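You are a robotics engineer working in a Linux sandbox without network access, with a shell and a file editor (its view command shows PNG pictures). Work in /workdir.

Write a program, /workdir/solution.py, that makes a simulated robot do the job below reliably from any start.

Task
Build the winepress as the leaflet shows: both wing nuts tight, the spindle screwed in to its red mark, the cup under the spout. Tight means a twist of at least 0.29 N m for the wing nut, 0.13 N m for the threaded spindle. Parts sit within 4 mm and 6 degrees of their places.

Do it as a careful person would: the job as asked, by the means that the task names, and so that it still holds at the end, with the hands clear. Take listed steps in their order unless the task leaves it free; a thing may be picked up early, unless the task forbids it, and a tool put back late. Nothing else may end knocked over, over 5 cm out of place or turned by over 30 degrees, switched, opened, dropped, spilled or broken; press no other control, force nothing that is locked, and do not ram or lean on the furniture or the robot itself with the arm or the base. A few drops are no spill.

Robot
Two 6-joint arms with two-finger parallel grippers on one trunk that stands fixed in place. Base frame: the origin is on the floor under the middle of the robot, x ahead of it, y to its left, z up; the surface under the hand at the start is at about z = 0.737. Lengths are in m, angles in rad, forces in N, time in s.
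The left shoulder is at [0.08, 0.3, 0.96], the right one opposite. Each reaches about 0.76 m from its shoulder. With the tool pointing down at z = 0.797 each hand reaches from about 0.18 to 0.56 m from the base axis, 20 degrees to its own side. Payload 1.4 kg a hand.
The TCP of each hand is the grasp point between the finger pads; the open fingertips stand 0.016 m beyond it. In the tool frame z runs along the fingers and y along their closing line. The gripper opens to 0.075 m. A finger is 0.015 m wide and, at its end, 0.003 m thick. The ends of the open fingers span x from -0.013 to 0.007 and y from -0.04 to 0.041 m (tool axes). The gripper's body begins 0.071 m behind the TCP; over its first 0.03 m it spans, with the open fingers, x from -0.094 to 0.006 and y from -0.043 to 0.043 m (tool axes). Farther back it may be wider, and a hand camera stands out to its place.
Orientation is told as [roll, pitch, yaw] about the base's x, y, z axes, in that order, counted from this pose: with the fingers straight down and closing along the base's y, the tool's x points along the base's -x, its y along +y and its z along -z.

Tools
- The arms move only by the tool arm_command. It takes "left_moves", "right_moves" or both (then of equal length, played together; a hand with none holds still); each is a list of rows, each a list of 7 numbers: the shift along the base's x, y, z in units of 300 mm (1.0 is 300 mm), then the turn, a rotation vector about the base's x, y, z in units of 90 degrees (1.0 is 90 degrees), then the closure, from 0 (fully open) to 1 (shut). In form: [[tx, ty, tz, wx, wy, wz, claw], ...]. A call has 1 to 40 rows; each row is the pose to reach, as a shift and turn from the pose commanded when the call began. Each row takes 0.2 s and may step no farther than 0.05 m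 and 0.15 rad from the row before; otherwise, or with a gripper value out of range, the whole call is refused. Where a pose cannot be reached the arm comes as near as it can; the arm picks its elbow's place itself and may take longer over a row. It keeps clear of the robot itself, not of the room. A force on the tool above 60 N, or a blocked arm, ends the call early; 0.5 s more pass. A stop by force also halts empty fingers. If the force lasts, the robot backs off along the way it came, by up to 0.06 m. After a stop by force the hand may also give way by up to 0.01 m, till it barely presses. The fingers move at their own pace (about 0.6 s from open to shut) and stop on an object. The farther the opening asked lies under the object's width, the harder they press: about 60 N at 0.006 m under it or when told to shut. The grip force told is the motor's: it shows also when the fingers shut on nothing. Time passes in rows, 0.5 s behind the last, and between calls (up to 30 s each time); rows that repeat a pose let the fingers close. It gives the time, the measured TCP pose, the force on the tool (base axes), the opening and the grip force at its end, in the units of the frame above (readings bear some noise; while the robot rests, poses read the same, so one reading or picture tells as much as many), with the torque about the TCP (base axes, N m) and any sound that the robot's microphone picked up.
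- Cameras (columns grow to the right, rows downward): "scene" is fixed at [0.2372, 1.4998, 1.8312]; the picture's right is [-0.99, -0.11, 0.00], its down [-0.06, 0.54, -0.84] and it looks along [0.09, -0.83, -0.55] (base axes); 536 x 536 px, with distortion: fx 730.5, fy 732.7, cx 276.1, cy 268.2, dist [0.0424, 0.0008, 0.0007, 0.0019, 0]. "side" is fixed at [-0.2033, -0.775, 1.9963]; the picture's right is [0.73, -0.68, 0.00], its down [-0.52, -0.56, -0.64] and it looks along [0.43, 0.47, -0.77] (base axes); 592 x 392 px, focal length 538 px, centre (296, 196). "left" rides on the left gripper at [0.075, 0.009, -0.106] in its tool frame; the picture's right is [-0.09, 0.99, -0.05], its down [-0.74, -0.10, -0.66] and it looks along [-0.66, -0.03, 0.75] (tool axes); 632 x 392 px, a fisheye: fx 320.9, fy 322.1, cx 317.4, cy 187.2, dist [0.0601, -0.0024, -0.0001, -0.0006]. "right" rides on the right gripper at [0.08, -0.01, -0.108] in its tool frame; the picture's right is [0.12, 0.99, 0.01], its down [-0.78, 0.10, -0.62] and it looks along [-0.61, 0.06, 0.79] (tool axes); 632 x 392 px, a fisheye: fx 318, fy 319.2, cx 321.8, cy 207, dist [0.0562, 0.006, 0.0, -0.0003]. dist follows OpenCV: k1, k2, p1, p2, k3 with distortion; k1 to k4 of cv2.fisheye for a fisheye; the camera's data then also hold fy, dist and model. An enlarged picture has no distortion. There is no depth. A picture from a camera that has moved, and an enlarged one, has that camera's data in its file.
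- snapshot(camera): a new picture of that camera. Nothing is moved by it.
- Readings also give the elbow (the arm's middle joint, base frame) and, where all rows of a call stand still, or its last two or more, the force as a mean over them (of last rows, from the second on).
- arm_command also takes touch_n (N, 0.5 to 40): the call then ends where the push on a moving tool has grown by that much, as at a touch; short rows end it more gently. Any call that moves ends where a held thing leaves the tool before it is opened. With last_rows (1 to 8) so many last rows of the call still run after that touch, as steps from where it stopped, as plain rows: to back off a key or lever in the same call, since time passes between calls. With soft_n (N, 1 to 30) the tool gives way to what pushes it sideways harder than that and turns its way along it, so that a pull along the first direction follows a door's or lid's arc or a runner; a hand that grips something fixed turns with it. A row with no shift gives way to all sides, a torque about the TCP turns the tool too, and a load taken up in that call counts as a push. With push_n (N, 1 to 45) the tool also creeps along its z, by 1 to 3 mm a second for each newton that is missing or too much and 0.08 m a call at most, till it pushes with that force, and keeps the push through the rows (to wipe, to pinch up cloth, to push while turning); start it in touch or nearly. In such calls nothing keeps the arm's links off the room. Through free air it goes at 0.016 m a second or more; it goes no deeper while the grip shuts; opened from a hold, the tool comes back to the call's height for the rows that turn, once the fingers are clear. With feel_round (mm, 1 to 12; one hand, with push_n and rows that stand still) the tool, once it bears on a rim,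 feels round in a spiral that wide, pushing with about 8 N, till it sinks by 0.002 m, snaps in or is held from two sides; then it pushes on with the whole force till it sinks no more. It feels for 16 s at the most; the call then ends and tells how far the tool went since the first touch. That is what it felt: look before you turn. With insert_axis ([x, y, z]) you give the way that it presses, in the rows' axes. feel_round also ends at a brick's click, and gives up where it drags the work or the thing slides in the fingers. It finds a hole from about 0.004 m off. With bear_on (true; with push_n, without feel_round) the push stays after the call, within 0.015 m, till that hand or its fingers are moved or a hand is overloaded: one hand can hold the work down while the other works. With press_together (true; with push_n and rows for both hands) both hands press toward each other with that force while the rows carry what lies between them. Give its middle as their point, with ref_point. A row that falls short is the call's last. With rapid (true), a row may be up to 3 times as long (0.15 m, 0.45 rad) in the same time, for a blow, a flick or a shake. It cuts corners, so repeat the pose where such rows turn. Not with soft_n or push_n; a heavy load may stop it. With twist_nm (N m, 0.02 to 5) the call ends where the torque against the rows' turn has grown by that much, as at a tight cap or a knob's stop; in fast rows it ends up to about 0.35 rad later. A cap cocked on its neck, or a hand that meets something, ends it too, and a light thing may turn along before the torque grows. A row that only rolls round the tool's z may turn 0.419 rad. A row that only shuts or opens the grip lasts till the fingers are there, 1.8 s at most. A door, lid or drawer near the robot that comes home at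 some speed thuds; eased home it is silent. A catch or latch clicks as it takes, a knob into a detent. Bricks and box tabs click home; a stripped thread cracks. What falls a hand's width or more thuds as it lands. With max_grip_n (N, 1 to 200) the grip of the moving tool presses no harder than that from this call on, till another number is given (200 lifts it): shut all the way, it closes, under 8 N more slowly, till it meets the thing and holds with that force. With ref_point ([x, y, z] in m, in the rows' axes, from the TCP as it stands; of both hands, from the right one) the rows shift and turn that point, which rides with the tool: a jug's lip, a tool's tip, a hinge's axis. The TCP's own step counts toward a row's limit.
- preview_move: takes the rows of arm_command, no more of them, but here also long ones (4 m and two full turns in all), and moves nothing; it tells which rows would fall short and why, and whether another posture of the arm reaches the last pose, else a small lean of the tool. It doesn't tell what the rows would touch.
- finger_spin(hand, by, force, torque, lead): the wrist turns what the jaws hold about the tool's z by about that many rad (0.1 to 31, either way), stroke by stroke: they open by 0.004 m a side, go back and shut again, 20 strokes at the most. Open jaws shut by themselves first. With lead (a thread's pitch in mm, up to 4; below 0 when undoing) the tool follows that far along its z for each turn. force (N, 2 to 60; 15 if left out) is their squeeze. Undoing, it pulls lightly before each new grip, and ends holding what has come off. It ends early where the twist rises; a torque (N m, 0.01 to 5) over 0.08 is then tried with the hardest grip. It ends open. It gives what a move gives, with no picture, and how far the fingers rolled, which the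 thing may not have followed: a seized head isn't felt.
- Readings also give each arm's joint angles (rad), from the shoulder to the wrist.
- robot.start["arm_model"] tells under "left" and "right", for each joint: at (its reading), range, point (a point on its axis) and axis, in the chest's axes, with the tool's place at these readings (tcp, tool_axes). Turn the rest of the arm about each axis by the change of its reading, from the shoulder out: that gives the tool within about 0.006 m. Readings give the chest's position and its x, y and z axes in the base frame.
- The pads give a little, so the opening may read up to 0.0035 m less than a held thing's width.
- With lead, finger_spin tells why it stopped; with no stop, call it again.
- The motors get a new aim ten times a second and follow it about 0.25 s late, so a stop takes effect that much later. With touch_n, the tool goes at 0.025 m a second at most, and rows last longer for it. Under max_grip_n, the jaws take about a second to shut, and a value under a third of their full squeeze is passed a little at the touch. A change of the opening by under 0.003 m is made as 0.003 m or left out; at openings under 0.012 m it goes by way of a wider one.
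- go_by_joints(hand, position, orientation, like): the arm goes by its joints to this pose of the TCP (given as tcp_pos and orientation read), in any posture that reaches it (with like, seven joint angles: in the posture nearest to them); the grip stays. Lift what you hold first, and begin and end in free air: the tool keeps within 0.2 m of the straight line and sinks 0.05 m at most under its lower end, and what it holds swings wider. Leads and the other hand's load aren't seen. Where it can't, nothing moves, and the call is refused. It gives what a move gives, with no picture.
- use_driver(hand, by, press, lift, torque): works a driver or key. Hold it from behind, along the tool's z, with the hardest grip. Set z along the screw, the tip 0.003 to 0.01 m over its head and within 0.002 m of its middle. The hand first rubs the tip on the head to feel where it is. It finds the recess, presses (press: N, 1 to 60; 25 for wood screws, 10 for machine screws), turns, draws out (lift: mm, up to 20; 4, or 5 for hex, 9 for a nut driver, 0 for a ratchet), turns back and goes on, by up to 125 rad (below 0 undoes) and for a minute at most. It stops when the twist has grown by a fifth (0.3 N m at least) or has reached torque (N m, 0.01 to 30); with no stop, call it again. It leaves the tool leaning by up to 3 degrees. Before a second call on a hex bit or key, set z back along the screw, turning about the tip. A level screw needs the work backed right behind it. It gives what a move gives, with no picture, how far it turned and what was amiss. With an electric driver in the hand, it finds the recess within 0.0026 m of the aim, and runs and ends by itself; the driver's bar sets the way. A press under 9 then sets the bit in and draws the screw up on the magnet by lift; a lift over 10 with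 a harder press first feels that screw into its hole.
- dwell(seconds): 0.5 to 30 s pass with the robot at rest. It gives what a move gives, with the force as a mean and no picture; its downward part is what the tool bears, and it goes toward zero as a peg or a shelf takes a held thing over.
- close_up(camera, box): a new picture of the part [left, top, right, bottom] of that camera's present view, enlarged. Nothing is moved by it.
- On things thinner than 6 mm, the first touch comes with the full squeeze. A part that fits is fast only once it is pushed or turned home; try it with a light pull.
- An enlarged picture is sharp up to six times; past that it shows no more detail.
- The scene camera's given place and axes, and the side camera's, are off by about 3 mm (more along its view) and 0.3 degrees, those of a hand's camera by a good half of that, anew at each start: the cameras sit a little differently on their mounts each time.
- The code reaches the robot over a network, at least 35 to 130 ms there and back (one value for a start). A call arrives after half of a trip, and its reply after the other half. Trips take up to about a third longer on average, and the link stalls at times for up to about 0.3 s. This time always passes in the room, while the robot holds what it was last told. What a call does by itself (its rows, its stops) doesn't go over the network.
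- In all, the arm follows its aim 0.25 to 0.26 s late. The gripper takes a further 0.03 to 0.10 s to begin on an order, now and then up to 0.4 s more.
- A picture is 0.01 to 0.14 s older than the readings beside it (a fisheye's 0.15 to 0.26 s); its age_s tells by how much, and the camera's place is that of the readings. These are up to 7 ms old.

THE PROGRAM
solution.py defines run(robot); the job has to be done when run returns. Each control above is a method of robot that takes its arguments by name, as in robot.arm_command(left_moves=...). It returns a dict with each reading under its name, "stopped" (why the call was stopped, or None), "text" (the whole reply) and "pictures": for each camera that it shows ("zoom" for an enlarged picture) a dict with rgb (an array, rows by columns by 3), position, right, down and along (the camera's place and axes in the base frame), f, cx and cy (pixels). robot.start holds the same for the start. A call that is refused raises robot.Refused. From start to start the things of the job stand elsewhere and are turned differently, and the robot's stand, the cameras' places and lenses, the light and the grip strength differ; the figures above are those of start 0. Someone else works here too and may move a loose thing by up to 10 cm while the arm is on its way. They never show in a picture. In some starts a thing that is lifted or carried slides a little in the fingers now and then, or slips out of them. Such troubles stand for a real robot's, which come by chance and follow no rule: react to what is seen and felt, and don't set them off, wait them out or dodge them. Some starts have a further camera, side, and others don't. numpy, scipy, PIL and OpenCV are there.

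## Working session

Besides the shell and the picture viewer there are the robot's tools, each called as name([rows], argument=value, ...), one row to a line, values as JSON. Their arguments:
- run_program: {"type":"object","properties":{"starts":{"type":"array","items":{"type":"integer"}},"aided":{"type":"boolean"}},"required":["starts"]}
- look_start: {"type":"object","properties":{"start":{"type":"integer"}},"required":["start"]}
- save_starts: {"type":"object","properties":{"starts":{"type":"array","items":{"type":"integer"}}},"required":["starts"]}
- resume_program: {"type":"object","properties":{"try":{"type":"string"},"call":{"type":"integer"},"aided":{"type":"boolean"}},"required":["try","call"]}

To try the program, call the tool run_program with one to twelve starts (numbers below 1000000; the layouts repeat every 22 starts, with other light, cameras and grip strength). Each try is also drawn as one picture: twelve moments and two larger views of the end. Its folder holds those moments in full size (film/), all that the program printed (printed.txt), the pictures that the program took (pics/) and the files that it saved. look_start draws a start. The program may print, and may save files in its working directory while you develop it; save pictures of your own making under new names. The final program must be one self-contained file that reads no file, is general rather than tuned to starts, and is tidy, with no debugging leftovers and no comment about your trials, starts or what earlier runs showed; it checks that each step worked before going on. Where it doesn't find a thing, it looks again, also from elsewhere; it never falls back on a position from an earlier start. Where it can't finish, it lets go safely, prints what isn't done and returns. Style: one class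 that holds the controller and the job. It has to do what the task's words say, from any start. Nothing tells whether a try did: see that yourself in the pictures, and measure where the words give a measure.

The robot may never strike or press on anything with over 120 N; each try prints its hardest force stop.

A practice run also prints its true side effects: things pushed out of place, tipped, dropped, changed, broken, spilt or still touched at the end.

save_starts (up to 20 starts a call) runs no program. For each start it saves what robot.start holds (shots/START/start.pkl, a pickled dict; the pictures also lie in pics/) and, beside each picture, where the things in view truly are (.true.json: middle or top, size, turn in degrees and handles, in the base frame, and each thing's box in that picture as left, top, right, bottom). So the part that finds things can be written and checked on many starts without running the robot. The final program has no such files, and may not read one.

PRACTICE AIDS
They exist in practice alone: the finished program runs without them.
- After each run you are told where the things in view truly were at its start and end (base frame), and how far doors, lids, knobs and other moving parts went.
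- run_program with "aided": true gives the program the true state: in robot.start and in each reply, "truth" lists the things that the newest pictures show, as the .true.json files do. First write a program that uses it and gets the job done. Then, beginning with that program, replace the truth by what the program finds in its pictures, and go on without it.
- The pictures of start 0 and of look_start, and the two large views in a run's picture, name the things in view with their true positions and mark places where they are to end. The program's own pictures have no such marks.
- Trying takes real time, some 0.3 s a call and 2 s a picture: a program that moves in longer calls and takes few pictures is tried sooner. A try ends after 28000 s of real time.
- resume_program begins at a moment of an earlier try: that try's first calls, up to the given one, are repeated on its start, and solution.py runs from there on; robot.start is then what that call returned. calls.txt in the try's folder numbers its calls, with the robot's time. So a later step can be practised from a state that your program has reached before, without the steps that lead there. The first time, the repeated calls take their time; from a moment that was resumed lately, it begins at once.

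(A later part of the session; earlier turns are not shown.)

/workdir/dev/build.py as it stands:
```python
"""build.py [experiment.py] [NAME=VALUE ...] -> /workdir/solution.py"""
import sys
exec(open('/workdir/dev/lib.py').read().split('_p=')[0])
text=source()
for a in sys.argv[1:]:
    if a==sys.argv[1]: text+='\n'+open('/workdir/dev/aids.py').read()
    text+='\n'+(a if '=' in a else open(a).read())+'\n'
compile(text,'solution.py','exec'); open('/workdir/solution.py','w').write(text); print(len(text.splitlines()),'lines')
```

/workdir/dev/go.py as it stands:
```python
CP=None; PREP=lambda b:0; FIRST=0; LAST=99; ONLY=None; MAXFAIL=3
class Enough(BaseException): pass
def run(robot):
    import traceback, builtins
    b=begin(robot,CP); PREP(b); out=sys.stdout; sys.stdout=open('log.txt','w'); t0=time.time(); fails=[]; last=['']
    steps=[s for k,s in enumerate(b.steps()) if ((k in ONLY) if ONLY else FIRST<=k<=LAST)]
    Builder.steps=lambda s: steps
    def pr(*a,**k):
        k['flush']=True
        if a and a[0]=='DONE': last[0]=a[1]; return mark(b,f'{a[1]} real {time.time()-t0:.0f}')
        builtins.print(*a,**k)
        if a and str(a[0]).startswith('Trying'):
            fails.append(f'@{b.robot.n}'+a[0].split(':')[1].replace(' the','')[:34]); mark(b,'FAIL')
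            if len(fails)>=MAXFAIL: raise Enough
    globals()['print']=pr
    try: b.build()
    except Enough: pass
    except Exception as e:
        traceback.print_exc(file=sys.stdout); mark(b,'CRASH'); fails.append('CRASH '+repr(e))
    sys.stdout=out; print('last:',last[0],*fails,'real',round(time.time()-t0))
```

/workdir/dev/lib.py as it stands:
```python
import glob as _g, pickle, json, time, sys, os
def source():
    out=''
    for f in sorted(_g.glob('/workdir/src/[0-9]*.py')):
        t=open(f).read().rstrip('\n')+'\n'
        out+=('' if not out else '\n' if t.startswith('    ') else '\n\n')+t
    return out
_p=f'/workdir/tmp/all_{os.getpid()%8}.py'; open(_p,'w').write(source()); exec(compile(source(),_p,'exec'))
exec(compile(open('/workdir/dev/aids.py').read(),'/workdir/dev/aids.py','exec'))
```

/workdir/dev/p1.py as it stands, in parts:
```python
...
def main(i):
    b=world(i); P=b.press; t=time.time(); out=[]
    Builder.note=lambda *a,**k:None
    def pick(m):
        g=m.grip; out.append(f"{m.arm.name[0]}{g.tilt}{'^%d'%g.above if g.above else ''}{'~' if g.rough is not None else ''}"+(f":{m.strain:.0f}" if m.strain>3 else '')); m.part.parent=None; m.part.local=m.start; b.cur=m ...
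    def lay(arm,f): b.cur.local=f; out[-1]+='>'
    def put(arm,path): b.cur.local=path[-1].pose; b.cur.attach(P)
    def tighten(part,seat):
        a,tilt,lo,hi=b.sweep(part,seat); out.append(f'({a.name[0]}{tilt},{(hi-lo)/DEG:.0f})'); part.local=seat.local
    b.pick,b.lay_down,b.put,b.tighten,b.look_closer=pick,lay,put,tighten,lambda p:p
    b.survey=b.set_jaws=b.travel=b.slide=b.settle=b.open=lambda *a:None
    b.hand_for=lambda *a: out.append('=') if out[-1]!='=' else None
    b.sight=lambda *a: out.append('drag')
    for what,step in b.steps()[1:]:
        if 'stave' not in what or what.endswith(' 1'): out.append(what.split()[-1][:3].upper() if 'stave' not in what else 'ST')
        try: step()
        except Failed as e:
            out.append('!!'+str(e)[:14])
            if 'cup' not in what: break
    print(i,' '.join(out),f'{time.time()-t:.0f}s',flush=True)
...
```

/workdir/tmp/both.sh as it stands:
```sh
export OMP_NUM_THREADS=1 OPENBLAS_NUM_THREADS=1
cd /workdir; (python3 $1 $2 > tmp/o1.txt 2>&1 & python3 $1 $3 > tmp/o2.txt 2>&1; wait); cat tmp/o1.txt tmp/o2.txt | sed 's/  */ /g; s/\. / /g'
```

```bash
cd /workdir && sed -i 's/b.survey=b.set_jaws=/b.inspect=b.survey=b.set_jaws=/' dev/p1.py && timeout 570 bash tmp/both.sh dev/p1.py "0 1 2 3 4 5 6 7 8" "9 10 11 12 13 14 15 16 17" | cut -c1-330
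```

```text
0 RIN r38^1 ST r48 r32 r64^8:4 r70:3 l43 l80 l48 l48 r54 r54:3 r62 RIN l38^1 PLA l38^1 CEN BEA r48 NUT r18~:3> r64 (l70,106) NUT r96:3 (r70,106) SPI r86 (r82,106) CUP r58^1 PRE 19s
1 RIN drag r48^1> r48^1 ST r64 l58^8:4 r64^8:4 l70 l70 l58 l53 l53 l54 l53 RIN l48^1 PLA l48^6 CEN BEA r53 NUT r40~:4> l96 (l70,106) NUT r18~:3> r96 (r70,106) SPI r78 (r82,106) CUP l48^1 PRE 17s
2 RIN l48^1 ST r58 r64^8:4 r58^8:3 l53 r76 l70 l58 l53 l48 r53 l53 RIN r48^1 PLA l48^6 CEN BEA r48 NUT r72 (l70,106) NUT r18~:3> r72 (r70,106) SPI r134> r86 (l82,106) CUP r38^1 PRE 14s
3 RIN l32^1:4> l58^1 ST r58 r64^8:4 r64^8:4 r70 l70 r48 l70 l64 r70 r62 RIN r48^1 PLA l48^1:4> r43^6 CEN BEA r48 NUT r0~:3> r64 (l70,106) NUT r46~:3> r48 (r70,106) SPI r110> r94 (r82,106) CUP r43^1 PRE 29s
4 RIN drag drag r43^1 ST l58 l58^8:4 l53 r64^8:3 r76 l70 l58 l53 l48 l48 r58 l43 RIN l48^1 PLA l43^6 CEN BEA r53 NUT r32~:4> r72 (l70,106) NUT l128:3> r96 (r70,106) SPI r18~> r78 (r82,106) CUP r43^1 PRE 19s
5 RIN l48^1:3> l38^1 ST l48 l48^8:4 l38 r64^8:3 r70 l70 l48 l48 l38 l54 l32 RIN r43^1 PLA l32^1 CEN BEA r48 NUT r72 (l70,106) NUT r96 (r70,106) SPI r18~:3> r86 (r82,106) CUP r43^1 PRE 16s
6 RIN drag r48^1 ST r58 r64^8:4 r64^8:4 l43 r80 l70 l64 l64 l58 l54 l53 RIN l48^1 PLA l38^1:3> r38^1 CEN BEA r53 NUT r72 (l70,106) NUT r128> r88 (r70,106) SPI l134:3> l94 (r82,106) CUP r43^1 PRE 20s
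7 RIN r43^1:4> r48^1 ST l43 l38^8:4 l32 l70:3 l70 l48 l48 l32 l25 l25 RIN l38^1 PLA l32^1 CEN BEA l48 NUT l96 (l70,106) NUT r0~:3> r88 (r70,106) SPI r18~:3> r78 (l82,106) CUP l48^1 PRE 17s
8 RIN r48^1:4 ST l53 l53^8:4 r64^8:4 l70:3 l70 l53 l53 l43 l48 r58 l43 RIN l48^1 PLA l43^6 CEN BEA r53 NUT r18~:4> l88 (l70,106) NUT r0~:3> r72 (r70,106) SPI r18~> r86 (r82,106) CUP l38^1 PRE 21s
9 RIN drag drag r43^1> r48^1 ST r58 l53^8:4 r64^8:4 r70 l70 l53 l48 l38 l54:3 l15> l38 RIN l38^1 PLA l38^1 CEN BEA r48 NUT l0~:5> r72 (l70,106) NUT r46~:4> r96 (r70,106) SPI r32~:3> r86 (l82,106) CUP r48^1 PRE 28s
10 RIN l53^1:6> l53^1 ST l64 l64^8:4 l58 r64^8:4 r70 l70 l58 l53 l53 l54 l54 RIN r43^1 PLA l58^1:4> l48^14:3 CEN BEA r53 NUT l80 (l70,106) NUT r120> r96 (r70,106) SPI r86 (r82,106) CUP r48^1 PRE 21s
11 RIN r38^1> r32^1 ST r48 r32 r64^8:4 r70:3 r70:3 l53 l48 r32 r54 r62 RIN l43^1 PLA l43^1 CEN BEA r48 NUT l96 (l70,106) NUT r120> r80 (r70,106) SPI r70 (l82,106) CUP r38^1 PRE 14s
12 RIN l38^1 ST r38 l25 r25 l25 l25 r76 r43 l76 l25 r48 l-30 l25 l0 l-15> l25 RIN r43^1 PLA l32^1 CEN BEA r38 NUT r104:4> r64 (l70,106) NUT r18~:3> r80 (r70,106) SPI r86 (l82,106) CUP r-15^1 PRE 26s
13 RIN r43^1 ST r48 r32 l32 r70:3 l38 l76 l48 l32 r48 l25 r32 l25 RIN l38^1 PLA l38^1 CEN BEA r48 NUT r64 (l70,106) NUT r18~> r80 (r70,106) SPI r86 (r82,106) CUP r43^1 PRE 16s
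14 RIN r48^1 ST r48 r58 r32 r64^8:4 r76:3 l70 l64 l58 l58 r62:3 l53 RIN l48^1 PLA l48^14:3 CEN BEA r43 NUT r112:3> r72 (l70,106) NUT r40~:4> r72 (r70,106) SPI r40~> r78 (l82,106) CUP r38^1 PRE 19s
15 RIN r48^1 ST r58 r58^8:4 r58^8:3 r76 l70 r53 r70 l70 r54 r62 RIN l38^1:5> l64^1 PLA l48^1:4> r48^6 CEN BEA r53> r48 NUT r32~:4> r72 (r70,100) NUT r104> r88 (r70,106) SPI r18~:4> r94 (r82,106) CUP r32^1 PRE 25s
16 RIN r48^1 ST r38 r48 r25 r64^8:4 r70 l70 l64 r48 l53 r58 l48 RIN l48^1 PLA l48^14:4 CEN BEA r43 NUT r144:3> r72 (l70,106) NUT r120> r88 (r70,106) SPI r18~:3> r70 (r82,106) CUP r32^1 PRE 25s
17 RIN r38^1 ST r53 r53^8:4 r58^8:4 r70:3 l48 l76 l58 l53 l48 l54 l43 RIN l43^1 PLA l48^6 CEN BEA r48 NUT r32~:4> r64 (l70,106) NUT !!no way to take 16s
```

```bash
cd /workdir && timeout 560 bash tmp/both.sh dev/sim.py "p=0.01 1 12" "7 11" | uniq | head -20 | cut -c1-250; python3 dev/build.py dev/go.py MAXFAIL=8
```

```text
Trying to set stave 7: the stave is not seen in the hand.
Trying to set the top ring: the top ring is not seen in the hand.
1 843 calls; worst gap -7.6 after set the beam lay_down 41s
Trying to set stave 1: the stave is not where it was.
Trying to set stave 10: the stave is not where it was.
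Trying to tighten the left wing nut: the wing nut is no longer seen on its thread.
Trying to tighten the right wing nut: the wing nut is no longer seen on its thread.
12 910 calls; worst gap -7.2 after tighten the left wing nut lay_down 56s
7 754 calls; worst gap -8.4 after tighten the left wing nut lay_down 37s
11 720 calls; worst gap -6.8 after tighten the left wing nut lay_down 39s
2555 lines
```

```bash
cd /workdir && ls runs | tail -5 && grep -c "way_in" solution.py && tail -5 solution.py | cut -c1-200
```

```text
048_start45
049_start29
049_start30
049_start32
049_start39
2
        traceback.print_exc(file=sys.stdout); mark(b,'CRASH'); fails.append('CRASH '+repr(e))
    sys.stdout=out; print('last:',last[0],*fails,'real',round(time.time()-t0))


MAXFAIL=8
```

run_program(starts=[32,40,41,33])

```text
start 32: the program ran to its end; ended at 1631 s after 1135 calls; force stops 0; side effects: winepress nut1 was turned back after it was tightened; picture: runs/050_start32/film.png
truly, at the start (base frame, m): slotted foot ring middle [0.756, 0.197, 0.739], turned 0.0 degrees; beech stave middle [0.43, 0.362, 0.774], turned 21.0 degrees; beech stave middle [0.447, 0.321, 0.774], turned -157.0 degrees; beech stave middle [0.464, 0.28, 0.774], turned -157.0 degrees; beech stave middle [0.481, 0.239, 0.774], turned 21.0 degrees; beech stave middle [0.498, 0.198, 0.774], turned -157.0 degrees; beech stave middle [0.485, 0.385, 0.774], turned -157.0 degrees; beech stave middle [0.502, 0.344, 0.774], turned -157.0 degrees; beech stave middle [0.519, 0.303, 0.774], turned -157.0 degrees; beech stave middle [0.536, 0.262, 0.774], turned -157.0 degrees; beech stave middle [0.553, 0.221, 0.774], turned -157.0 degrees; grooved top ring middle [0.733, -0.255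, 0.738], turned 28.0 degrees; pressing plate middle [0.734, 0.393, 0.76], turned 23.0 degrees; cross beam middle [0.572, -0.258, 0.742], turned -91.0 degrees; juice cup middle [0.464, -0.168, 0.751], turned 95.0 degrees; wing nut middle [0.527, -0.463, 0.738], turned 28.0 degrees
truly, at the end (base frame, m): slotted foot ring middle [0.618, 0.001, 0.801], turned 87.0 degrees; beech stave middle [0.562, 0.004, 0.833], turned 87.0 degrees; beech stave middle [0.571, -0.029, 0.833], turned 123.0 degrees; beech stave middle [0.673, -0.002, 0.833], turned -93.0 degrees; beech stave middle [0.604, 0.054, 0.833], turned 14.0 degrees; beech stave middle [0.575, 0.036, 0.833], turned -130.0 degrees; beech stave middle [0.632, -0.052, 0.833], turned -165.0 degrees; beech stave middle [0.664, 0.031, 0.833], turned 123.0 degrees; beech stave middle [0.661, -0.034, 0.833], turned -129.0 degrees; beech stave middle [0.638, 0.052, 0.833], turned 159.0 degrees; beech stave middle [0.598, -0.051, 0.833], turned 159.0 degrees; grooved top ring middle [0.616, 0.0, 0.868], turned 42.0 degrees; pressing plate middle [0.617, 0.001, 0.822], turned -31.0 degrees; cross beam middle [0.618, 0.001, 0.927], turned -93.0 degrees; juice cup middle [0.464, -0.168, 0.751], turned 95.0 degrees; wing nut middle [0.527, -0.463, 0.738], turned 28.0 degrees
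last: set the beam @877 wing nut slipped out of fingers. @917 wing nut slipped out of fingers. @959 wing nut slipped out of fingers. @999 wing nut slipped out of fingers. @1054 left hand meets something. @1056 wing nut slipped out of fingers. @1094 wing nut is not properly between  @1135 wing nut slipped out of fingers. real 2600

start 40: the program ran to its end; ended at 1038 s after 770 calls; force stops 0; side effects: winepress top on the floor; winepress plate is still touched; picture: runs/050_start40/film.png
truly, at the start (base frame, m): slotted foot ring middle [0.595, 0.155, 0.74], turned -88.0 degrees; beech stave middle [0.427, 0.281, 0.774], turned 170.0 degrees; beech stave middle [0.419, 0.237, 0.774], turned 170.0 degrees; beech stave middle [0.411, 0.194, 0.774], turned 170.0 degrees; beech stave middle [0.404, 0.15, 0.774], turned 170.0 degrees; beech stave middle [0.396, 0.106, 0.774], turned 170.0 degrees; beech stave middle [0.485, 0.271, 0.774], turned 170.0 degrees; beech stave middle [0.477, 0.227, 0.774], turned 170.0 degrees; beech stave middle [0.47, 0.183, 0.774], turned -12.0 degrees; beech stave middle [0.462, 0.14, 0.774], turned 170.0 degrees; beech stave middle [0.454, 0.096, 0.774], turned 170.0 degrees; grooved top ring middle [0.714, -0.214, 0.739], turned -82.0 degrees; pressing plate middle [0.587, 0.406, 0.76], turned -95.0 degrees; cross beam middle [0.575, -0.47, 0.743], turned -172.0 degrees; juice cup middle [0.541, -0.361, 0.751], turned -172.0 degrees; wing nut middle [0.332, -0.044, 0.738], turned 2.0 degrees
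truly, at the end (base frame, m): slotted foot ring middle [0.514, -0.083, 0.801], turned -93.0 degrees; beech stave middle [0.468, -0.113, 0.833], turned 124.0 degrees; beech stave middle [0.459, -0.08, 0.833], turned 87.0 degrees; beech stave middle [0.471, -0.048, 0.833], turned -129.0 degrees; beech stave middle [0.569, -0.085, 0.833], turned 87.0 degrees; beech stave middle [0.556, -0.118, 0.833], turned -129.0 degrees; beech stave middle [0.528, -0.136, 0.833], turned -165.0 degrees; beech stave middle [0.494, -0.134, 0.833], turned 159.0 degrees; beech stave middle [0.499, -0.03, 0.833], turned 15.0 degrees; beech stave middle [0.533, -0.031, 0.833], turned 159.0 degrees; beech stave middle [0.56, -0.052, 0.833], turned 123.0 degrees; grooved top ring middle [0.203, 0.412, -0.001], turned 95.0 degrees; pressing plate middle [0.532, 0.123, 0.762], turned -130.0 degrees; cross beam middle [0.575, -0.47, 0.743], turned -172.0 degrees; juice cup middle [0.541, -0.361, 0.751], turned -172.0 degrees; wing nut middle [0.332, -0.044, 0.738], turned 2.0 degrees
last: set the top ring @590 top ring slipped out of fingers. @740 left hand meets something. @745 left arm is caught. @750 left arm is caught. @755 left arm is caught. @760 left arm is caught. @765 left arm is caught. @770 left arm is caught. real 1936

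start 41: the program ran to its end; ended at 3436 s after 2473 calls; force stops 2, the hardest at 89 N; side effects: none; picture: runs/050_start41/film.png
truly, at the start (base frame, m): slotted foot ring middle [0.673, -0.327, 0.742], turned -17.0 degrees; beech stave middle [0.307, 0.375, 0.775], turned 179.0 degrees; beech stave middle [0.306, 0.332, 0.775], turned 179.0 degrees; beech stave middle [0.305, 0.289, 0.775], turned 179.0 degrees; beech stave middle [0.304, 0.247, 0.775], turned 1.0 degrees; beech stave middle [0.304, 0.204, 0.775], turned 179.0 degrees; beech stave middle [0.364, 0.374, 0.775], turned 2.0 degrees; beech stave middle [0.363, 0.331, 0.775], turned 179.0 degrees; beech stave middle [0.362, 0.289, 0.775], turned 1.0 degrees; beech stave middle [0.361, 0.246, 0.775], turned 179.0 degrees; beech stave middle [0.361, 0.203, 0.775], turned 179.0 degrees; grooved top ring middle [0.59, 0.237, 0.741], turned -28.0 degrees; pressing plate middle [0.503, 0.431, 0.762], turned 112.0 degrees; cross beam middle [0.585, -0.182, 0.745], turned -167.0 degrees; juice cup middle [0.43, -0.348, 0.753], turned -126.0 degrees; wing nut middle [0.497, -0.484, 0.74], turned 150.0 degrees
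truly, at the end (base frame, m): slotted foot ring middle [0.523, -0.021, 0.801], turned 97.0 degrees; beech stave middle [0.545, -0.069, 0.832], turned 24.0 degrees; beech stave middle [0.47, -0.027, 0.832], turned 97.0 degrees; beech stave middle [0.501, 0.028, 0.832], turned 25.0 degrees; beech stave middle [0.476, 0.006, 0.832], turned -119.0 degrees; beech stave middle [0.484, -0.057, 0.832], turned 132.0 degrees; beech stave middle [0.569, -0.047, 0.832], turned -119.0 degrees; beech stave middle [0.562, 0.015, 0.832], turned 133.0 degrees; beech stave middle [0.534, 0.031, 0.832], turned -11.0 degrees; beech stave middle [0.512, -0.073, 0.832], turned 169.0 degrees; beech stave middle [0.576, -0.015, 0.832], turned 97.0 degrees; grooved top ring middle [0.522, -0.021, 0.865], turned -66.0 degrees; pressing plate middle [0.523, -0.023, 0.821], turned 57.0 degrees; cross beam middle [0.523, -0.021, 0.922], turned 97.0 degrees; juice cup middle [0.408, -0.037, 0.765], turned -81.0 degrees; wing nut middle [0.512, 0.065, 0.935], turned 121.0 degrees
last: look over the finished press @919 wing nut slipped out of fingers. @949 index 0 is out of bounds for axis @2260 cup does not sit in its place. @2324 right arm was stopped on its way. @2377 right arm was stopped on its way. real 5379

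start 33: the program ran to its end; ended at 1201 s after 710 calls; force stops 0; side effects: winepress stave4 on the floor; winepress stave4 was dropped, not set down; picture: runs/050_start33/film.png
truly, at the start (base frame, m): slotted foot ring middle [0.686, -0.266, 0.756], turned 14.0 degrees; beech stave middle [0.329, 0.3, 0.79], turned -174.0 degrees; beech stave middle [0.334, 0.256, 0.79], turned -174.0 degrees; beech stave middle [0.338, 0.211, 0.79], turned 6.0 degrees; beech stave middle [0.343, 0.167, 0.79], turned -174.0 degrees; beech stave middle [0.348, 0.123, 0.79], turned -174.0 degrees; beech stave middle [0.388, 0.306, 0.79], turned -174.0 degrees; beech stave middle [0.393, 0.262, 0.79], turned -174.0 degrees; beech stave middle [0.397, 0.217, 0.79], turned -174.0 degrees; beech stave middle [0.402, 0.173, 0.79], turned -174.0 degrees; beech stave middle [0.406, 0.129, 0.79], turned -174.0 degrees; grooved top ring middle [0.587, 0.188, 0.755], turned -30.0 degrees; pressing plate middle [0.513, 0.397, 0.776], turned -95.0 degrees; cross beam middle [0.611, -0.477, 0.759], turned -166.0 degrees; juice cup middle [0.317, -0.001, 0.768], turned 72.0 degrees; wing nut middle [0.352, -0.11, 0.754], turned -83.0 degrees
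truly, at the end (base frame, m): slotted foot ring middle [0.539, -0.081, 0.817], turned 94.0 degrees; beech stave middle [0.492, -0.052, 0.849], turned 59.0 degrees; beech stave middle [0.497, -0.117, 0.849], turned 130.0 degrees; beech stave middle [0.594, -0.077, 0.849], turned -85.0 degrees; beech stave middle [0.581, -0.045, 0.849], turned 130.0 degrees; beech stave middle [0.252, -0.21, 0.012], turned -150.0 degrees; beech stave middle [0.518, -0.029, 0.849], turned -157.0 degrees; beech stave middle [0.526, -0.135, 0.849], turned 166.0 degrees; beech stave middle [0.552, -0.027, 0.849], turned 166.0 degrees; beech stave middle [0.56, -0.132, 0.849], turned -157.0 degrees; beech stave middle [0.586, -0.11, 0.849], turned -122.0 degrees; grooved top ring middle [0.587, 0.188, 0.755], turned -30.0 degrees; pressing plate middle [0.513, 0.397, 0.776], turned -95.0 degrees; cross beam middle [0.611, -0.477, 0.759], turned -166.0 degrees; juice cup middle [0.317, -0.001, 0.768], turned 72.0 degrees; wing nut middle [0.352, -0.11, 0.754], turned -83.0 degrees
last: set stave 9 @36 foot ring slipped out of fingers. @122 stave slipped out of fingers. @542 left hand meets something. @607 stave is not properly between fin @634 no stave is found. @659 stave is out of reach. @684 no stave is found. @710 no stave is found. real 2058
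```

```bash
cd /workdir; grep -v "^   leg" runs/050_start32/log.txt | awk '/DONE set the beam/{f=1} f' | cut -c1-200 | head -90
```

```text
(no output)
```

```bash
cd /workdir && grep -v "^   leg" runs/050_start32/log.txt | awk '/set the beam/{f=1} f' | cut -c1-200 | head -100; cat dev/go.py
```

```text
## set the beam real 1861: call 827 t=1065.8
wing nut 1.32 0 [0.407, 0.002, 0.734]; plan wing nut 1.4 left 90 80 0; -;
  look835 l[2.3 -1.4 2.4|0.3 0.4 -0.3] wing[-0.3 0.1 -0.3|0.1 2.6 0.4] 58/67
  look837 l[-1.0 -0.9 -0.7|0.1 0.1 0.1] wing[-0.4 0.0 -0.0|0.0 -0.2 -0.0] 57/67
closed 39.7 41.2 [-3.2 0.9 -3.8|-0.3 -1.0 -0.3]
  look843 l[0.0 0.0 0.0|0.0 0.0 0.0] wing[-0.0 2.4 -0.0|5.9 1.5 3.9] 66/66
in hand [1.0 -1.8 -1.9|-4.1 -6.0 0.7]
  look850 l[0.9 -1.5 -0.3|0.2 0.1 0.0] wing[-0.2 -3.8 -0.0|-5.9 -1.9 5.3] 61/51
line up [-1.7 6.2 -11.1|5.8 2.0 -5.0]
  look855 l[1.4 -0.2 0.2|0.0 0.2 -0.1] wing[-0.1 0.6 -0.4|1.1 0.3 1.1] 60/61
line up [-0.2 -0.8 2.0|-1.0 0.0 -1.1]
  look861 l[0.7 -0.1 0.1|-0.1 0.1 -0.2] wing[-0.1 -0.1 0.1|0.2 -0.3 0.7] 61/63
line up [0.7 -0.2 0.9|0.1 0.3 -0.9]
  look864 l[-1.6 0.2 0.1|-0.1 -0.3 -0.1] wing[0.1 -0.9 -0.9|-1.2 -1.1 1.2] 59/63
seek [0.0 0.2 -3.4|-0.9 -1.0 1.4] [-2.9  1.1  1.9]
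  look867 l[0.1 0.3 0.1|-0.1 -0.0 0.0] wing[0.1 0.3 -0.0|1.2 -0.4 0.6] 61/63
seek [0.2 0.3 -3.4|0.6 -1.7 1.9] [-1.2  1.   0.8]
seek [-0.2 0.4 -2.5|0.6 -1.8 2.8] [ 1.1 -1.2  0.5]
  look871 l[-0.3 1.2 0.4|-0.3 -0.1 -0.1] wing[-0.2 0.0 0.2|0.9 0.6 0.3] 60/62
seek [-0.2 -0.1 -4.3|1.6 -0.2 2.0] [-2.7  0.6  1.4]
  look874 l[0.4 -1.1 -0.1|0.2 0.0 0.0] wing[-0.0 -0.4 -0.1|0.1 -0.1 0.3] 61/64
seat [-0.2 -0.0 1.7|1.1 -0.2 0.0]
  [876 stopped in row 2 (left hand): the held thing left the tool; =m]
Trying to tighten the left wing nut: the wing nut slipped out of the fingers.
## FAIL: call 877 t=1143.4
59 61 61 66 59 55 61 64 65 63 61 69 63 57 block 1.63 0 [0.416, -0.402, 0.745]; wing nut 1.35 1.23 [0.621, 0.09, 0.946]; wing nut 1.23 0.67 [0.524, -0.464, 0.734]; spindle 1.32 0 [0.403, -0.28, 0.735];
wing nut 1.34 0 [0.621, 0.09, 0.946]; plan wing nut 1.1 left 90 64 0; -;
  look910 l[1.6 0.6 0.4|-0.1 0.2 0.3] wing[-0.2 -2.7 0.0|-0.1 -0.0 2.1] 68/65
  look912 l[-0.7 -1.1 -0.8|0.3 -0.0 0.3] wing[-0.1 -0.7 -0.2|0.0 -0.0 0.7] 65/64
closed 40.0 41.2 [-5.5 -0.9 -6.2|0.2 -0.2 0.1]
  look916 l[0.0 0.0 0.0|0.0 0.0 0.0] wing[-0.8 1.2 -1.9|1.9 0.7 0.5] 66/66
in hand [-3.2 0.0 -4.2|-0.8 -2.0 0.4]
  [917 stopped in row 3 (left hand): the held thing left the tool; =m]
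travel: the wing nut slipped out of the fingers
Trying to tighten the left wing nut: the wing nut slipped out of the fingers.
## FAIL: call 917 t=1221.4
65 61 55 70 61 53 60 71 66 61 63 69 62 56 block 1.63 0 [0.416, -0.401, 0.745]; wing nut 1.4 1.21 [0.62, 0.091, 0.946]; wing nut 1.21 0.71 [0.525, -0.464, 0.734]; spindle 1.32 0 [0.403, -0.279, 0.735];
wing nut 1.38 0 [0.621, 0.09, 0.946]; plan wing nut 1.1 left 90 72 0; -;
  look950 l[0.8 0.2 -0.3|-0.0 0.2 0.5] wing[0.0 -2.2 -0.2|-0.0 0.1 3.5] 68/65
  look952 l[-1.0 0.4 -0.5|0.0 -0.1 0.2] wing[0.2 0.7 -0.1|0.0 -0.0 -0.2] 60/62
closed 40.0 41.2 [-5.7 -0.6 -5.8|0.4 0.0 -0.0]
  look958 l[0.0 0.0 0.0|0.0 0.0 0.0] wing[1.3 3.7 0.1|15.4 -2.1 1.6] 62/62
in hand [-0.7 -0.0 -5.4|-1.0 -15.3 -2.6]
  [959 stopped in row 4 (left hand): the held thing left the tool; =m]
travel: the wing nut slipped out of the fingers
Trying to tighten the left wing nut: the wing nut slipped out of the fingers.
## FAIL: call 959 t=1298.0
64 63 59 63 64 60 66 70 66 61 62 69 60 50 block 1.62 0 [0.416, -0.401, 0.745]; wing nut 1.38 1.23 [0.621, 0.091, 0.946]; wing nut 1.23 0.65 [0.524, -0.464, 0.734]; spindle 1.33 0 [0.403, -0.279, 0.735
wing nut 1.31 0 [0.621, 0.09, 0.946]; plan wing nut 1.1 left 90 56 0; -;
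  look992 l[0.0 -1.5 -0.1|0.1 0.0 0.4] wing[-0.1 -1.6 -0.1|0.0 -0.0 -3.2] 60/60
  look994 l[0.1 0.0 0.0|-0.1 0.0 0.1] wing[0.6 0.2 -0.0|-0.0 -0.1 0.4] 57/58
closed 40.1 41.2 [-3.5 -0.1 -6.5|-0.2 0.0 0.1]
  [999 stopped in row 6 (left hand): the held thing left the tool; =m]
Trying to tighten the left wing nut: the wing nut slipped out of the fingers.
## FAIL: call 999 t=1372.8
64 61 70 64 61 57 64 64 69 62 62 68 63 55 block 1.63 0 [0.416, -0.402, 0.745]; wing nut 1.32 0 [0.523, -0.464, 0.734]; wing nut 1.36 0.59 [0.621, 0.09, 0.945]; spindle 1.32 0 [0.403, -0.279, 0.735]; c
wing nut 1.34 0 [0.623, 0.09, 0.945]; plan wing nut 1.2 left 90 88 0; -;
  look1032 l[2.0 0.9 -0.7|-0.0 0.2 0.1] wing[-0.6 0.1 -1.1|0.1 -0.2 -3.3] 49/54 56/59
  look1034 l[0.1 -1.1 0.2|0.3 -0.0 -0.1] wing[0.5 -1.0 -0.1|0.0 0.0 0.4] 60/59
closed 40.1 41.2 [-6.6 -0.7 -4.3|0.4 0.3 -0.1]
  look1038 l[0.0 0.0 0.0|0.0 0.0 0.0] wing[1.5 1.5 -1.8|7.9 -1.0 1.1] 62/62
in hand [-3.0 -0.4 -4.5|-1.0 -7.7 -1.1]
  look1044 l[4.1 0.9 2.6|0.1 0.3 0.3] wing[0.4 3.8 -2.5|3.3 -3.3 -0.1] 57/46
line up [0.0 0.9 6.8|-0.5 1.2 1.5]
  look1050 l[0.8 0.8 1.2|-0.0 0.1 0.2] wing[0.3 0.9 -0.9|1.4 -1.2 -0.9] 64/66
line up [-0.0 0.8 7.2|0.4 -0.3 1.9]
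Trying to tighten the left wing nut: the left hand meets something.
## FAIL: call 1054 t=1464.1
  [1056 stopped in row 3 (left hand): the held thing left the tool; =m]
travel: the wing nut slipped out of the fingers
Trying to tighten the left wing nut: the wing nut slipped out of the fingers.
## FAIL: call 1056 t=1470.9
58 60 61 68 63 62 61 66 70 63 61 70 63 61 block 1.63 0 [0.415, -0.402, 0.745]; wing nut 1.29 1.19 [0.622, 0.09, 0.945]; wing nut 1.2 0.68 [0.525, -0.463, 0.734]; spindle 1.32 0 [0.404, -0.28, 0.735]; 
wing nut 1.36 0 [0.622, 0.09, 0.945]; plan wing nut 1.5 left 90 96 0; -;
  look1088 l[-1.0 -0.7 0.0|0.2 -0.1 0.3] wing[1.0 0.1 -0.0|0.1 -0.1 -2.5] 62/59
  look1090 l[-0.7 -1.2 -0.2|0.4 -0.1 -0.2] wing[-0.4 1.9 -0.1|-0.0 -0.0 -0.2] 63/56
closed 31.2 41.2 [-6.5 -4.1 4.4|0.8 -0.2 -0.3]
Trying to tighten the left wing nut: the wing nut is not properly between the fingers.
## FAIL: call 1094 t=1558.1
60 62 60 65 56 61 63 53 65 63 61 68 62 55 block 1.63 0 [0.416, -0.401, 0.745]; wing nut 1.42 0 [0.525, -0.464, 0.734]; wing nut 1.32 0.61 [0.622, 0.091, 0.945]; spindle 1.31 0 [0.404, -0.28, 0.735]; c
wing nut 1.33 0 [0.622, 0.09, 0.945]; plan wing nut 1.9 left 90 64 0; -;
  look1127 l[1.7 -0.2 0.1|0.1 0.3 0.2] wing[-0.5 -1.9 0.0|-0.1 -0.0 1.9] 67/65
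  look1129 l[-0.2 -2.5 -1.3|0.5 -0.0 0.3] wing[0.1 0.0 -0.2|-0.0 -0.1 1.2] 67/66
closed 40.1 41.2 [-4.4 -0.1 -6.7|0.1 0.0 0.2]
  look1134 l[0.0 0.0 0.0|0.0 0.0 0.0] wing[-0.1 2.6 0.3|4.8 -0.3 0.2] 63/63
in hand [-4.1 0.0 -5.6|0.2 -4.8 -0.2]
  [1135 stopped in row 4 (left hand): the held thing left the tool; =m]
travel: the wing nut slipped out of the fingers
Trying to tighten the left wing nut: the wing nut slipped out of the fingers.
## FAIL: call 1135 t=1631.4
CP=None; PREP=lambda b:0; FIRST=0; LAST=99; ONLY=None; MAXFAIL=3
class Enough(BaseException): pass
def run(robot):
    import traceback, builtins
    b=begin(robot,CP); PREP(b); out=sys.stdout; sys.stdout=open('log.txt','w'); t0=time.time(); fails=[]; last=['']
    steps=[s for k,s in enumerate(b.steps()) if ((k in ONLY) if ONLY else FIRST<=k<=LAST)]
    Builder.steps=lambda s: steps
    def pr(*a,**k):
        k['flush']=True
        if a and a[0]=='DONE': last[0]=a[1]; return mark(b,f'{a[1]} real {time.time()-t0:.0f}')
        builtins.print(*a,**k)
        if a and str(a[0]).startswith('Trying'):
            fails.append(f'@{b.robot.n}'+a[0].split(':')[1].replace(' the','')[:34]); mark(b,'FAIL')
            if len(fails)>=MAXFAIL: raise Enough
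    globals()['print']=pr
    try: b.build()
    except Enough: pass
    except Exception as e:
        traceback.print_exc(file=sys.stdout); mark(b,'CRASH'); fails.append('CRASH '+repr(e))
    sys.stdout=out; print('last:',last[0],*fails,'real',round(time.time()-t0))
```

```bash
cd /workdir && grep -v "^   leg" runs/050_start32/log.txt | awk '/set the beam/{f=1} f' | grep "block" | cut -c190-420; sed -n '875,878p' runs/050_start32/calls.txt | cut -c1-400; cat src/60_seeing.py
```

```text
28, 0.735]; cup 1.46 0 [0.463, -0.168, 0.748]; seat [0.2 0.1 4.6|0.6 -0.0 -0.0]
79, 0.735]; cup 1.52 0 [0.462, -0.168, 0.748]; seat [-0.9 0.2 4.6|0.7 0.0 0.0]
.279, 0.735]; cup 1.51 0 [0.462, -0.168, 0.748]; seat [0.1 0.4 4.4|0.6 -0.2 -0.0]
, 0.735]; cup 1.51 0 [0.462, -0.168, 0.749]; seat [0.9 0.1 4.0|0.7 -0.0 0.0]
8, 0.735]; cup 1.48 0 [0.463, -0.168, 0.749]; seat [1.1 0.3 3.7|1.1 -0.1 -0.0]
, 0.735]; cup 1.48 0 [0.462, -0.169, 0.749]; seat [1.3 0.7 3.4|1.2 -0.1 -0.0]
875 1135.6 s arm_command
876 1136.4 s arm_command
877 1143.4 s arm_command
878 1148.2 s arm_command
    # ------------------------------------------------------------ finding things

    @property
    def scene(self):
        return self.things + [self.table]

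    def place_views(self, shots, reads):
        """Fits each of the survey's (arm, view) shots to the press on its own; returns the views that show it."""
        press, good = self.press, []
        shown = [len(patches(view, [press], self.scene)[0]) / norm(view.eye - press.at) for _, view in shots]
        beliefs = [(arm.errors, arm.doubt, arm.read) for arm in self.arms]
        for k in list(np.argsort(shown)[::-1]) * 2:
            arm, view = shots[k]
            if view not in good:
                arm.stand_at(reads[k])
                hand, wide = view.carrier, arm.hand_doubt() + spread(7, 1)
                hand.local = arm.hand.pose
                score = align([view], [press], hand, wide, self.scene, 9)
                if score > 0.4 and matched(fit([(view, press)], [hand], [wide], self.scene, 0.012)[0]) > 0.42:
                    good.append(view)
                    arm.learn(hand.local, spread(6, 0.7))
        for arm, (errors, doubt, read) in zip(self.arms, beliefs):
            arm.believe(errors, doubt)
            arm.stand_at(read)
        return good

    def register(self, shots):
        """Finds the press in the survey's shots, and with it the table, the kit's size and the arms' errors."""
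        views = [view for _, view in shots]
        hands = [view.carrier for view in views]
        reads = [hand.local for hand in hands]
        chart = Chart(views, self.table.at[2], [])
        chart.range = np.all(np.abs(chart.places[..., :2] - [0.52, 0]) < [0.25, 0.33], -1)
        for _, guess in chart.guesses("press", *rests("press", MM), MM, 8):
            self.press.local = guess
            for hand, read in zip(hands, reads):
                hand.local = read
            good = self.place_views(shots, reads)
            if len(good) >= len(views) / 2:
                break
            self.note("no press at", guess[:3, 3], len(good))
        else:
            raise Failed("the press was not found")
        joints = [arm.inverse(read) for (arm, _), read in zip(shots, reads)]
        priors = [(arm.errors.copy(), arm.doubt.copy()) for arm in self.arms]
        for reach in (0.006, 0.005, 0.003):
            rows = [np.vstack([owner.influence(angles)[:, 6:] * (owner is arm) for (owner, _), angles in zip(shots, joints)])
                    for arm in self.arms]
            doubt = block_diag(*[spread(1.2, 0.3)] * len(views)) + sum(
                some @ prior[6:, 6:] @ some.T for some, (_, prior) in zip(rows, priors))
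            back = sum(some @ (mean - arm.errors)[6:] for some, (mean, _), arm in zip(rows, priors, self.arms))
            believed = [arm.place(angles) for (arm, _), angles in zip(shots, joints)]
            outlines, _ = fit([(view, self.press) for view in good], [self.press] + hands,
                              [spread(30, [0.03, 0.03, 5]), doubt], self.scene, reach,
                              [self.press.local] + believed, np.r_[np.zeros(6), back, 0], 0.05, [self.press])
            seen = np.concatenate([offset(start, hand.local) for start, hand in zip(believed, hands)]) - back
            for arm, some, (mean, prior) in zip(self.arms, rows, priors):
                gain = prior[:, 6:] @ some.T @ np.linalg.inv(doubt + block_diag(*[spread(1, 0.2)] * len(views)))
                arm.believe(mean + gain @ seen, prior)
        for arm, some in zip(self.arms, rows):
            arm.distrust(0.005)  # from here on the press is the datum, wherever it truly stands
            prior, noise = arm.doubt, block_diag(*[spread(1.6, 0.36)] * len(views))
            gain = prior[:, 6:] @ some.T @ np.linalg.inv(some @ prior[6:, 6:] @ some.T + noise)
            arm.believe(arm.errors, prior - 0.985 * gain @ some @ prior[6:])
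        self.scale = self.press.scale
        self.note("press", len(good), self.press.at.round(3).tolist(), round(self.scale / MM, 3))

    def best_views(self, views, body, count=3):
        """The views that show most of a body from nearest by."""
        shown = [len(Outline(view, body, view.sees(self.scene + [body]), 150)) / norm(view.eye - body.middle) for view in views]
        return [views[k] for k in np.argsort(shown)[::-1][:count] if shown[k] > 0.3 * max(shown)]

    def appraise(self, part, views, least, fallen=False):
        """Fits a part, from about where it is put, to the views; tells how sure it is to be there (up to 2), if above the least."""
        views, scene = self.best_views(views, part), self.scene + [part]
        if not fallen and align(views, [part], part, level_spread(part, 5, min(25, 0.6 / part.radius)), scene, 5) < max(0.3, least - 0.8):
            return 0.0
        views = [view.kept(view.carrier.pose) for view in views]
        outlines, _ = fit([(view, part) for view in views], [part] + [view.carrier for view in views],
                          [level_spread(part, 4, 8, 3 if fallen else 0.2)] + [spread(1.5, 0.01)] * len(views), scene, max(0.005, 0.05 * part.radius),
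                          resize=0.05 * (part.name == "leaflet"), sized=[part])
        inside = min(thing.distance(0.8 * part.skin(part.pose) + 0.2 * part.middle).min() for thing in self.things)
        if len(outlines) <= fallen or inside < -0.002 - 0.03 * part.radius:
            return 0.0
        shown = max(len(outline) / len(Outline(outline.view, part, [part]))
                    * outline.view.inside(outline.view.project(part.skin(part.pose))).mean() for outline in outlines)
        weights = [len(outline) for outline in outlines]
        self.detail = (np.average([presence(outline.view, part, self.scene) for outline in outlines], weights=weights), matched(outlines), shown)  # dev
        return min(1.0, shown + 0.2) * (np.average([presence(outline.view, part, self.scene) for outline in outlines], weights=weights)
                                        + matched(outlines))

    def find(self, name, views, chart, known=(), best=0.55):
        """Looks for a part in poses known from before, on the open table and then on other things; adds it to the things."""
        scale, found = 0.96 * MM if name == "leaflet" else self.scale, None
        guesses = [guess for rest in rests(name, scale) for guess in chart.guesses(name, rest, scale, 10)]
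        guesses = [*known, *[guess for _, guess in sorted(guesses, key=lambda guess: -guess[0])[:12]]]
        scores = []  # dev
        for fallen in (False, True):
            if fallen:
                may_have = best < 1.2 and name in GRIPS and self.surveys > 1
                guesses = fallen_guesses(name, scale, views, self.scene, chart) if may_have else []
            for guess in guesses:
                part = Body(name, SHAPES[name], guess, scale=scale)
                if best < 1.3 or norm(part.middle - found.middle) < 0.015:
                    score = self.appraise(part, views, best, fallen) - 0.1 * fallen
                    score -= 0.2 * sum(missed == name and norm(place - part.middle) < 0.02 for missed, place in self.misses)
                    scores.append((score, part.middle))  # dev
                    if score > max(best, 0.75 * fallen):
                        best, found = score, part
        if found:
            self.note(name, round(best, 2), round(max([s for s, at in scores if norm(at - found.middle) > 0.03] + [0]), 2), found.middle.round(3).tolist(), end="; ")
            self.things.append(found)
            chart.erase(chart.under(found, 0.008))
        return found

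    def chart(self, views):
        """A chart of the table top within reach, less the things that are known."""
        chart = Chart(views, self.table.at[2], self.things)
        places = carry(inv(self.press.pose), chart.places)[..., :2]
        chart.erase(np.any((places < self.bounds[0] + [0, 0.03]) | (places > self.bounds[1] - 0.02), -1))
        chart.range = chart.open & (np.min([norm((chart.places - arm.base)[..., :2], axis=-1) for arm in self.arms], 0) < 0.92)
        for thing in self.things:
            cells = chart.under(thing, 0.004)
            chart.erase(cells)
            chart.range &= ~cells | (thing.name != "leaflet")
        return chart

    def find_fixtures(self, views):
        """Finds the table top, the leaflet and the rack with its staves."""
        top = carry(inv(self.press.pose), Chart(views, self.table.at[2], self.things).top())[:, :2]
        (front, right), (back, left) = np.percentile(top, [0.2, 99.8], axis=0)
        self.bounds = np.array([[front, min(right, -left)], [back, max(left, -right)]])
        self.table.shape = Shape([box("green", *self.bounds.T / MM, (-30, 0))])
        chart = self.chart(views)
        rack = self.find("full rack", views, chart)
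        if not rack:
            raise Failed("the rack was not found")
        rack.name, rack.shape = "rack", SHAPES["rack"]
        self.things += [Body("stave", SHAPES["stave"], pose(self.scale * np.array(place)), rack, self.scale)
                        for place in RACK_PLACES]

    def take_stock(self, views):
        """Finds anew all that lies loose on the table."""
        loose = [thing for thing in self.things if thing.parent is None and thing.name not in ("press", "rack", "leaflet")]
        self.things = [thing for thing in self.things if thing not in loose]
        for names in (("leaflet", "foot ring", "top ring", "beam", "plate"), ("block", "stave", "wing nut", "spindle", "cup")):
            chart = self.chart(views)
            for name in names:
                for _ in range(COUNTS.get(name, 1) - len(self.named(name))):
                    known = [thing.pose for thing in loose if thing.name == name]
                    if name == "stave":
                        self.find(name, views, chart, known + [self.named("rack")[0].spot(*at).pose for at in RACK_PLACES], 0.75)
                    else:
                        self.find(name, views, chart, known)

    def still_there(self, part, views):
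        """Whether the views bear out a part in its place, as far as they show that place."""
        views, local = [view.kept(view.carrier.pose) for view in self.best_views(views, part, 4)], part.local
        outlines, _ = fit([(view, part) for view in views], [part] + [view.carrier for view in views],
                          [spread(1.5, [1.5, 1.5, 6])] + [spread(1, 0.01)] * len(views), self.scene, 0.004)
        part.local = local
        self.note(round(100 * matched(outlines)), end=" ")
        return not outlines or matched(outlines) > 0.24

    def true_mount(self, arm, views):
        """Corrects the camera's place on the hand by where it shows the fingers, open at the start and shut in the views."""
        fingers, start = Body("fingers"), self.robot.start
        pictures = [(start["pictures"][arm.name], start[arm.name + "_width"])] + [(view.picture, arm.opening) for view in views]
        pairs = [(View(picture, Body("camera"), arm.mount), Body("jaws", Shape(finger_solids(opening / MM)), parent=fingers))
                 for picture, opening in pictures]
        fit(pairs, [fingers], [spread(2, 0.1)], [], 0.005)
        arm.mount = inv(fingers.local) @ arm.mount
        for view in views + [arm.camera]:
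            view.mount = arm.mount

    def survey(self):
        """Looks over the table with both hands' cameras, each time from somewhat other places."""
        first, shots = not self.named("rack"), []
        for arm in self.arms:
            self.rest(arm, 0.4)
            self.open(arm, 0.004)
        for arm in self.arms:
            for posture in ((0.4, 0, 1.76), (-0.15, 0, 1.76), (-0.75, 0.1, 1.55), (-0.5, 0.65, 0.8), (0.15, 0.65, 0.85)):
                swing, shoulder, elbow = posture + self.random.uniform(-0.1, 0.1, 3) * [2, 1, 1] * bool(self.surveys)
                joints = np.array([arm.side * swing, shoulder, elbow, *self.REST[3:]])
                if first or self.gaps(arm.balls(joints, arm.opening)).min() > 0.025:
                    self.travel(arm, joints)
                    view = self.shoot(arm) if first else self.get_bearings(arm)
                    shots.append((arm, view.kept(arm.read if first else arm.hand.pose)))
            self.rest(arm)
            if not self.surveys:
                self.true_mount(arm, [view for owner, view in shots if owner is arm])
        self.surveys += 1
        views = [view for _, view in shots]
        if first:
            self.register(shots)
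            self.find_fixtures(views)
        gone = [part for part in self.things if part.parent is self.press and not self.still_there(part, views)]
        for part in gone:
            part.attach(None)
        self.take_stock(views)
        if gone:
            raise Undone(f"the {gone[0].name} is no longer in its place")

    def vantage(self, arm, part, aside):
        """A pose of the hand in which its camera sees a part from nearby, about this far round it from the arm's base."""
        others, skin, moves = [thing for thing in self.things if thing is not part], part.skin(part.pose), []
        for share, dip, far in itertools.product((0.2, 1, 1.8), range(35, 120, 10), (0.22, 0.26, 0.3, 0.36)):
            hand = arm.stance(part.middle, heading(part.middle - arm.base) + share * aside, dip * DEG, far)
            eye = carry(hand, arm.mount[:3, 3])
            hidden = np.mean(cast(others, eye, unit(skin - eye))[0] < norm(skin - eye, axis=1) - 0.005)
            strain = self.strain(arm, [hand, shifted(hand, -0.015 * UP)], arm.opening)
            moves.append(Move(strain + 5 * far + 2 * hidden + 0.6 * abs(share - 1) + 0.004 * abs(dip - 55), end=hand))
        if min(moves).strain == math.inf:
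            self.misses.append((part.name, part.middle))
            raise Failed(f"the {part.name} is out of reach")
        return min(moves).end

    def look_closer(self, part):
        """Finds a loose part anew, about where it is thought to be, in views from nearby; returns it."""
        arm, views = min(self.arms, key=lambda arm: norm(arm.base - part.middle)), []
        for aside in (-0.4, 0.4):
            self.travel(arm, self.vantage(arm, part, aside))
            views.append(self.get_bearings(arm).kept(arm.hand.pose))
        self.things.remove(part)
        chart = self.chart(views)
        chart.range &= norm(chart.places - part.middle, axis=-1) < 0.13
        found = self.find(part.name, views, chart, [part.pose], 0.8)
        if not found:
            self.misses.append((part.name, part.middle))
            raise Failed(f"the {part.name} is not seen from nearby")
        return found

    def named(self, name):
        return [thing for thing in self.things if thing.name == name]

    # ------------------------------------------------------------ looking closely

    def shoot(self, arm, about=None, radius=0.0):
        """A new view from an arm's camera, enlarged to a ball about a point if one is given."""
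        if about is None:
            picture = self.robot.snapshot(camera=arm.name)["pictures"][arm.name]
        else:
            lens = arm.camera
            half = np.clip(lens.focal[0] * radius / norm(about - lens.eye), 55, 190)
            middle = np.clip(lens.project(about), half, lens.size - half)
            picture = self.robot.close_up(camera=arm.name, box=[*map(float, np.r_[middle - half, middle + half])])
            picture = picture["pictures"]["zoom"]
        return View(picture, arm.hand, arm.mount)

    def look(self, views, doubts, marks=(), reach=0.005, sure=0.45):
        """Fits the hands, and the bodies within their doubts, to fresh views; the marks stand fast.

        Tells how well the first body fits, or if it is hidden the rest. Unless that is as good as sure, it is searched for farther afield."""
        hands, shown, tries = [arm.hand for arm in self.arms], [*doubts, *marks], []
        free, scene = hands + list(doubts), self.scene + hands
        before = [body.local for body in free]
        spins = range(30, 180, 30) if shown[0].name in THREADS and shown[0].parent is self.press else []
        for wide, spin in [(0, 0), (1, 0), (2.5, 0)] + [(0, spin) for spin in spins]:
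            first = [local @ turn(z=spin * DEG * (body is shown[0])) for body, local in zip(free, before)]
            spreads = [arm.hand_doubt() + spread(2 * wide, 0) for arm in self.arms]
            spreads += [doubt * (1 + wide) ** 2 for doubt in doubts.values()]
            for body, local in zip(free, first):
                body.local = local
            for view in views * bool(wide):
                align([view], [body for body in shown if body.parent is not view.carrier], view.carrier,
                      spreads[hands.index(view.carrier)], scene)
            if wide and doubts:
                align(views, [body for body in shown if free[-1] in (body, body.parent)], free[-1], spreads[-1], scene)
            outlines, left = fit(list(itertools.product(views, shown)), free, spreads, scene, reach, first)
            scores = matched(outlines, shown[0]) or matched(outlines), matched(outlines)
            tries.append((sum(scores) - 0.02 * wide - 0.07 * bool(spin), wide, scores[0], left, [body.local for body in free]))
            self.outlines = outlines if tries[-1][0] >= max(t[0] for t in tries) else self.outlines  # dev
            if min(scores) > sure:
                break
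        _, wide, score, left, poses = max(tries, key=lambda entry: entry[0])
        for body, local in zip(free, poses):
            body.local = local
        for arm, block in zip(self.arms, (slice(0, 6), slice(6, 12))):
            arm.distrust(2 * wide * MM)
            arm.learn(arm.hand.local, left=left[block, block])
        self.tries = [(round(t[2] * 100), round((t[0] - t[2] + 0.02 * t[1]) * 100)) for t in tries]  # dev
        return score

    def get_bearings(self, arm):
        """Finds anew where the hand is, from a full view of the press; returns the view."""
        view, wide = self.shoot(arm), arm.hand_doubt() + spread(3, 0.7)
        align([view], [self.press], arm.hand, wide, self.scene, 6)
        outlines, left = fit([(view, self.press)], [arm.hand], [wide], self.scene, 0.006)
        if matched(outlines) > 0.35:
            arm.learn(arm.hand.local, left[:6, :6])
        arm.loosen(1.0)
        return view
```

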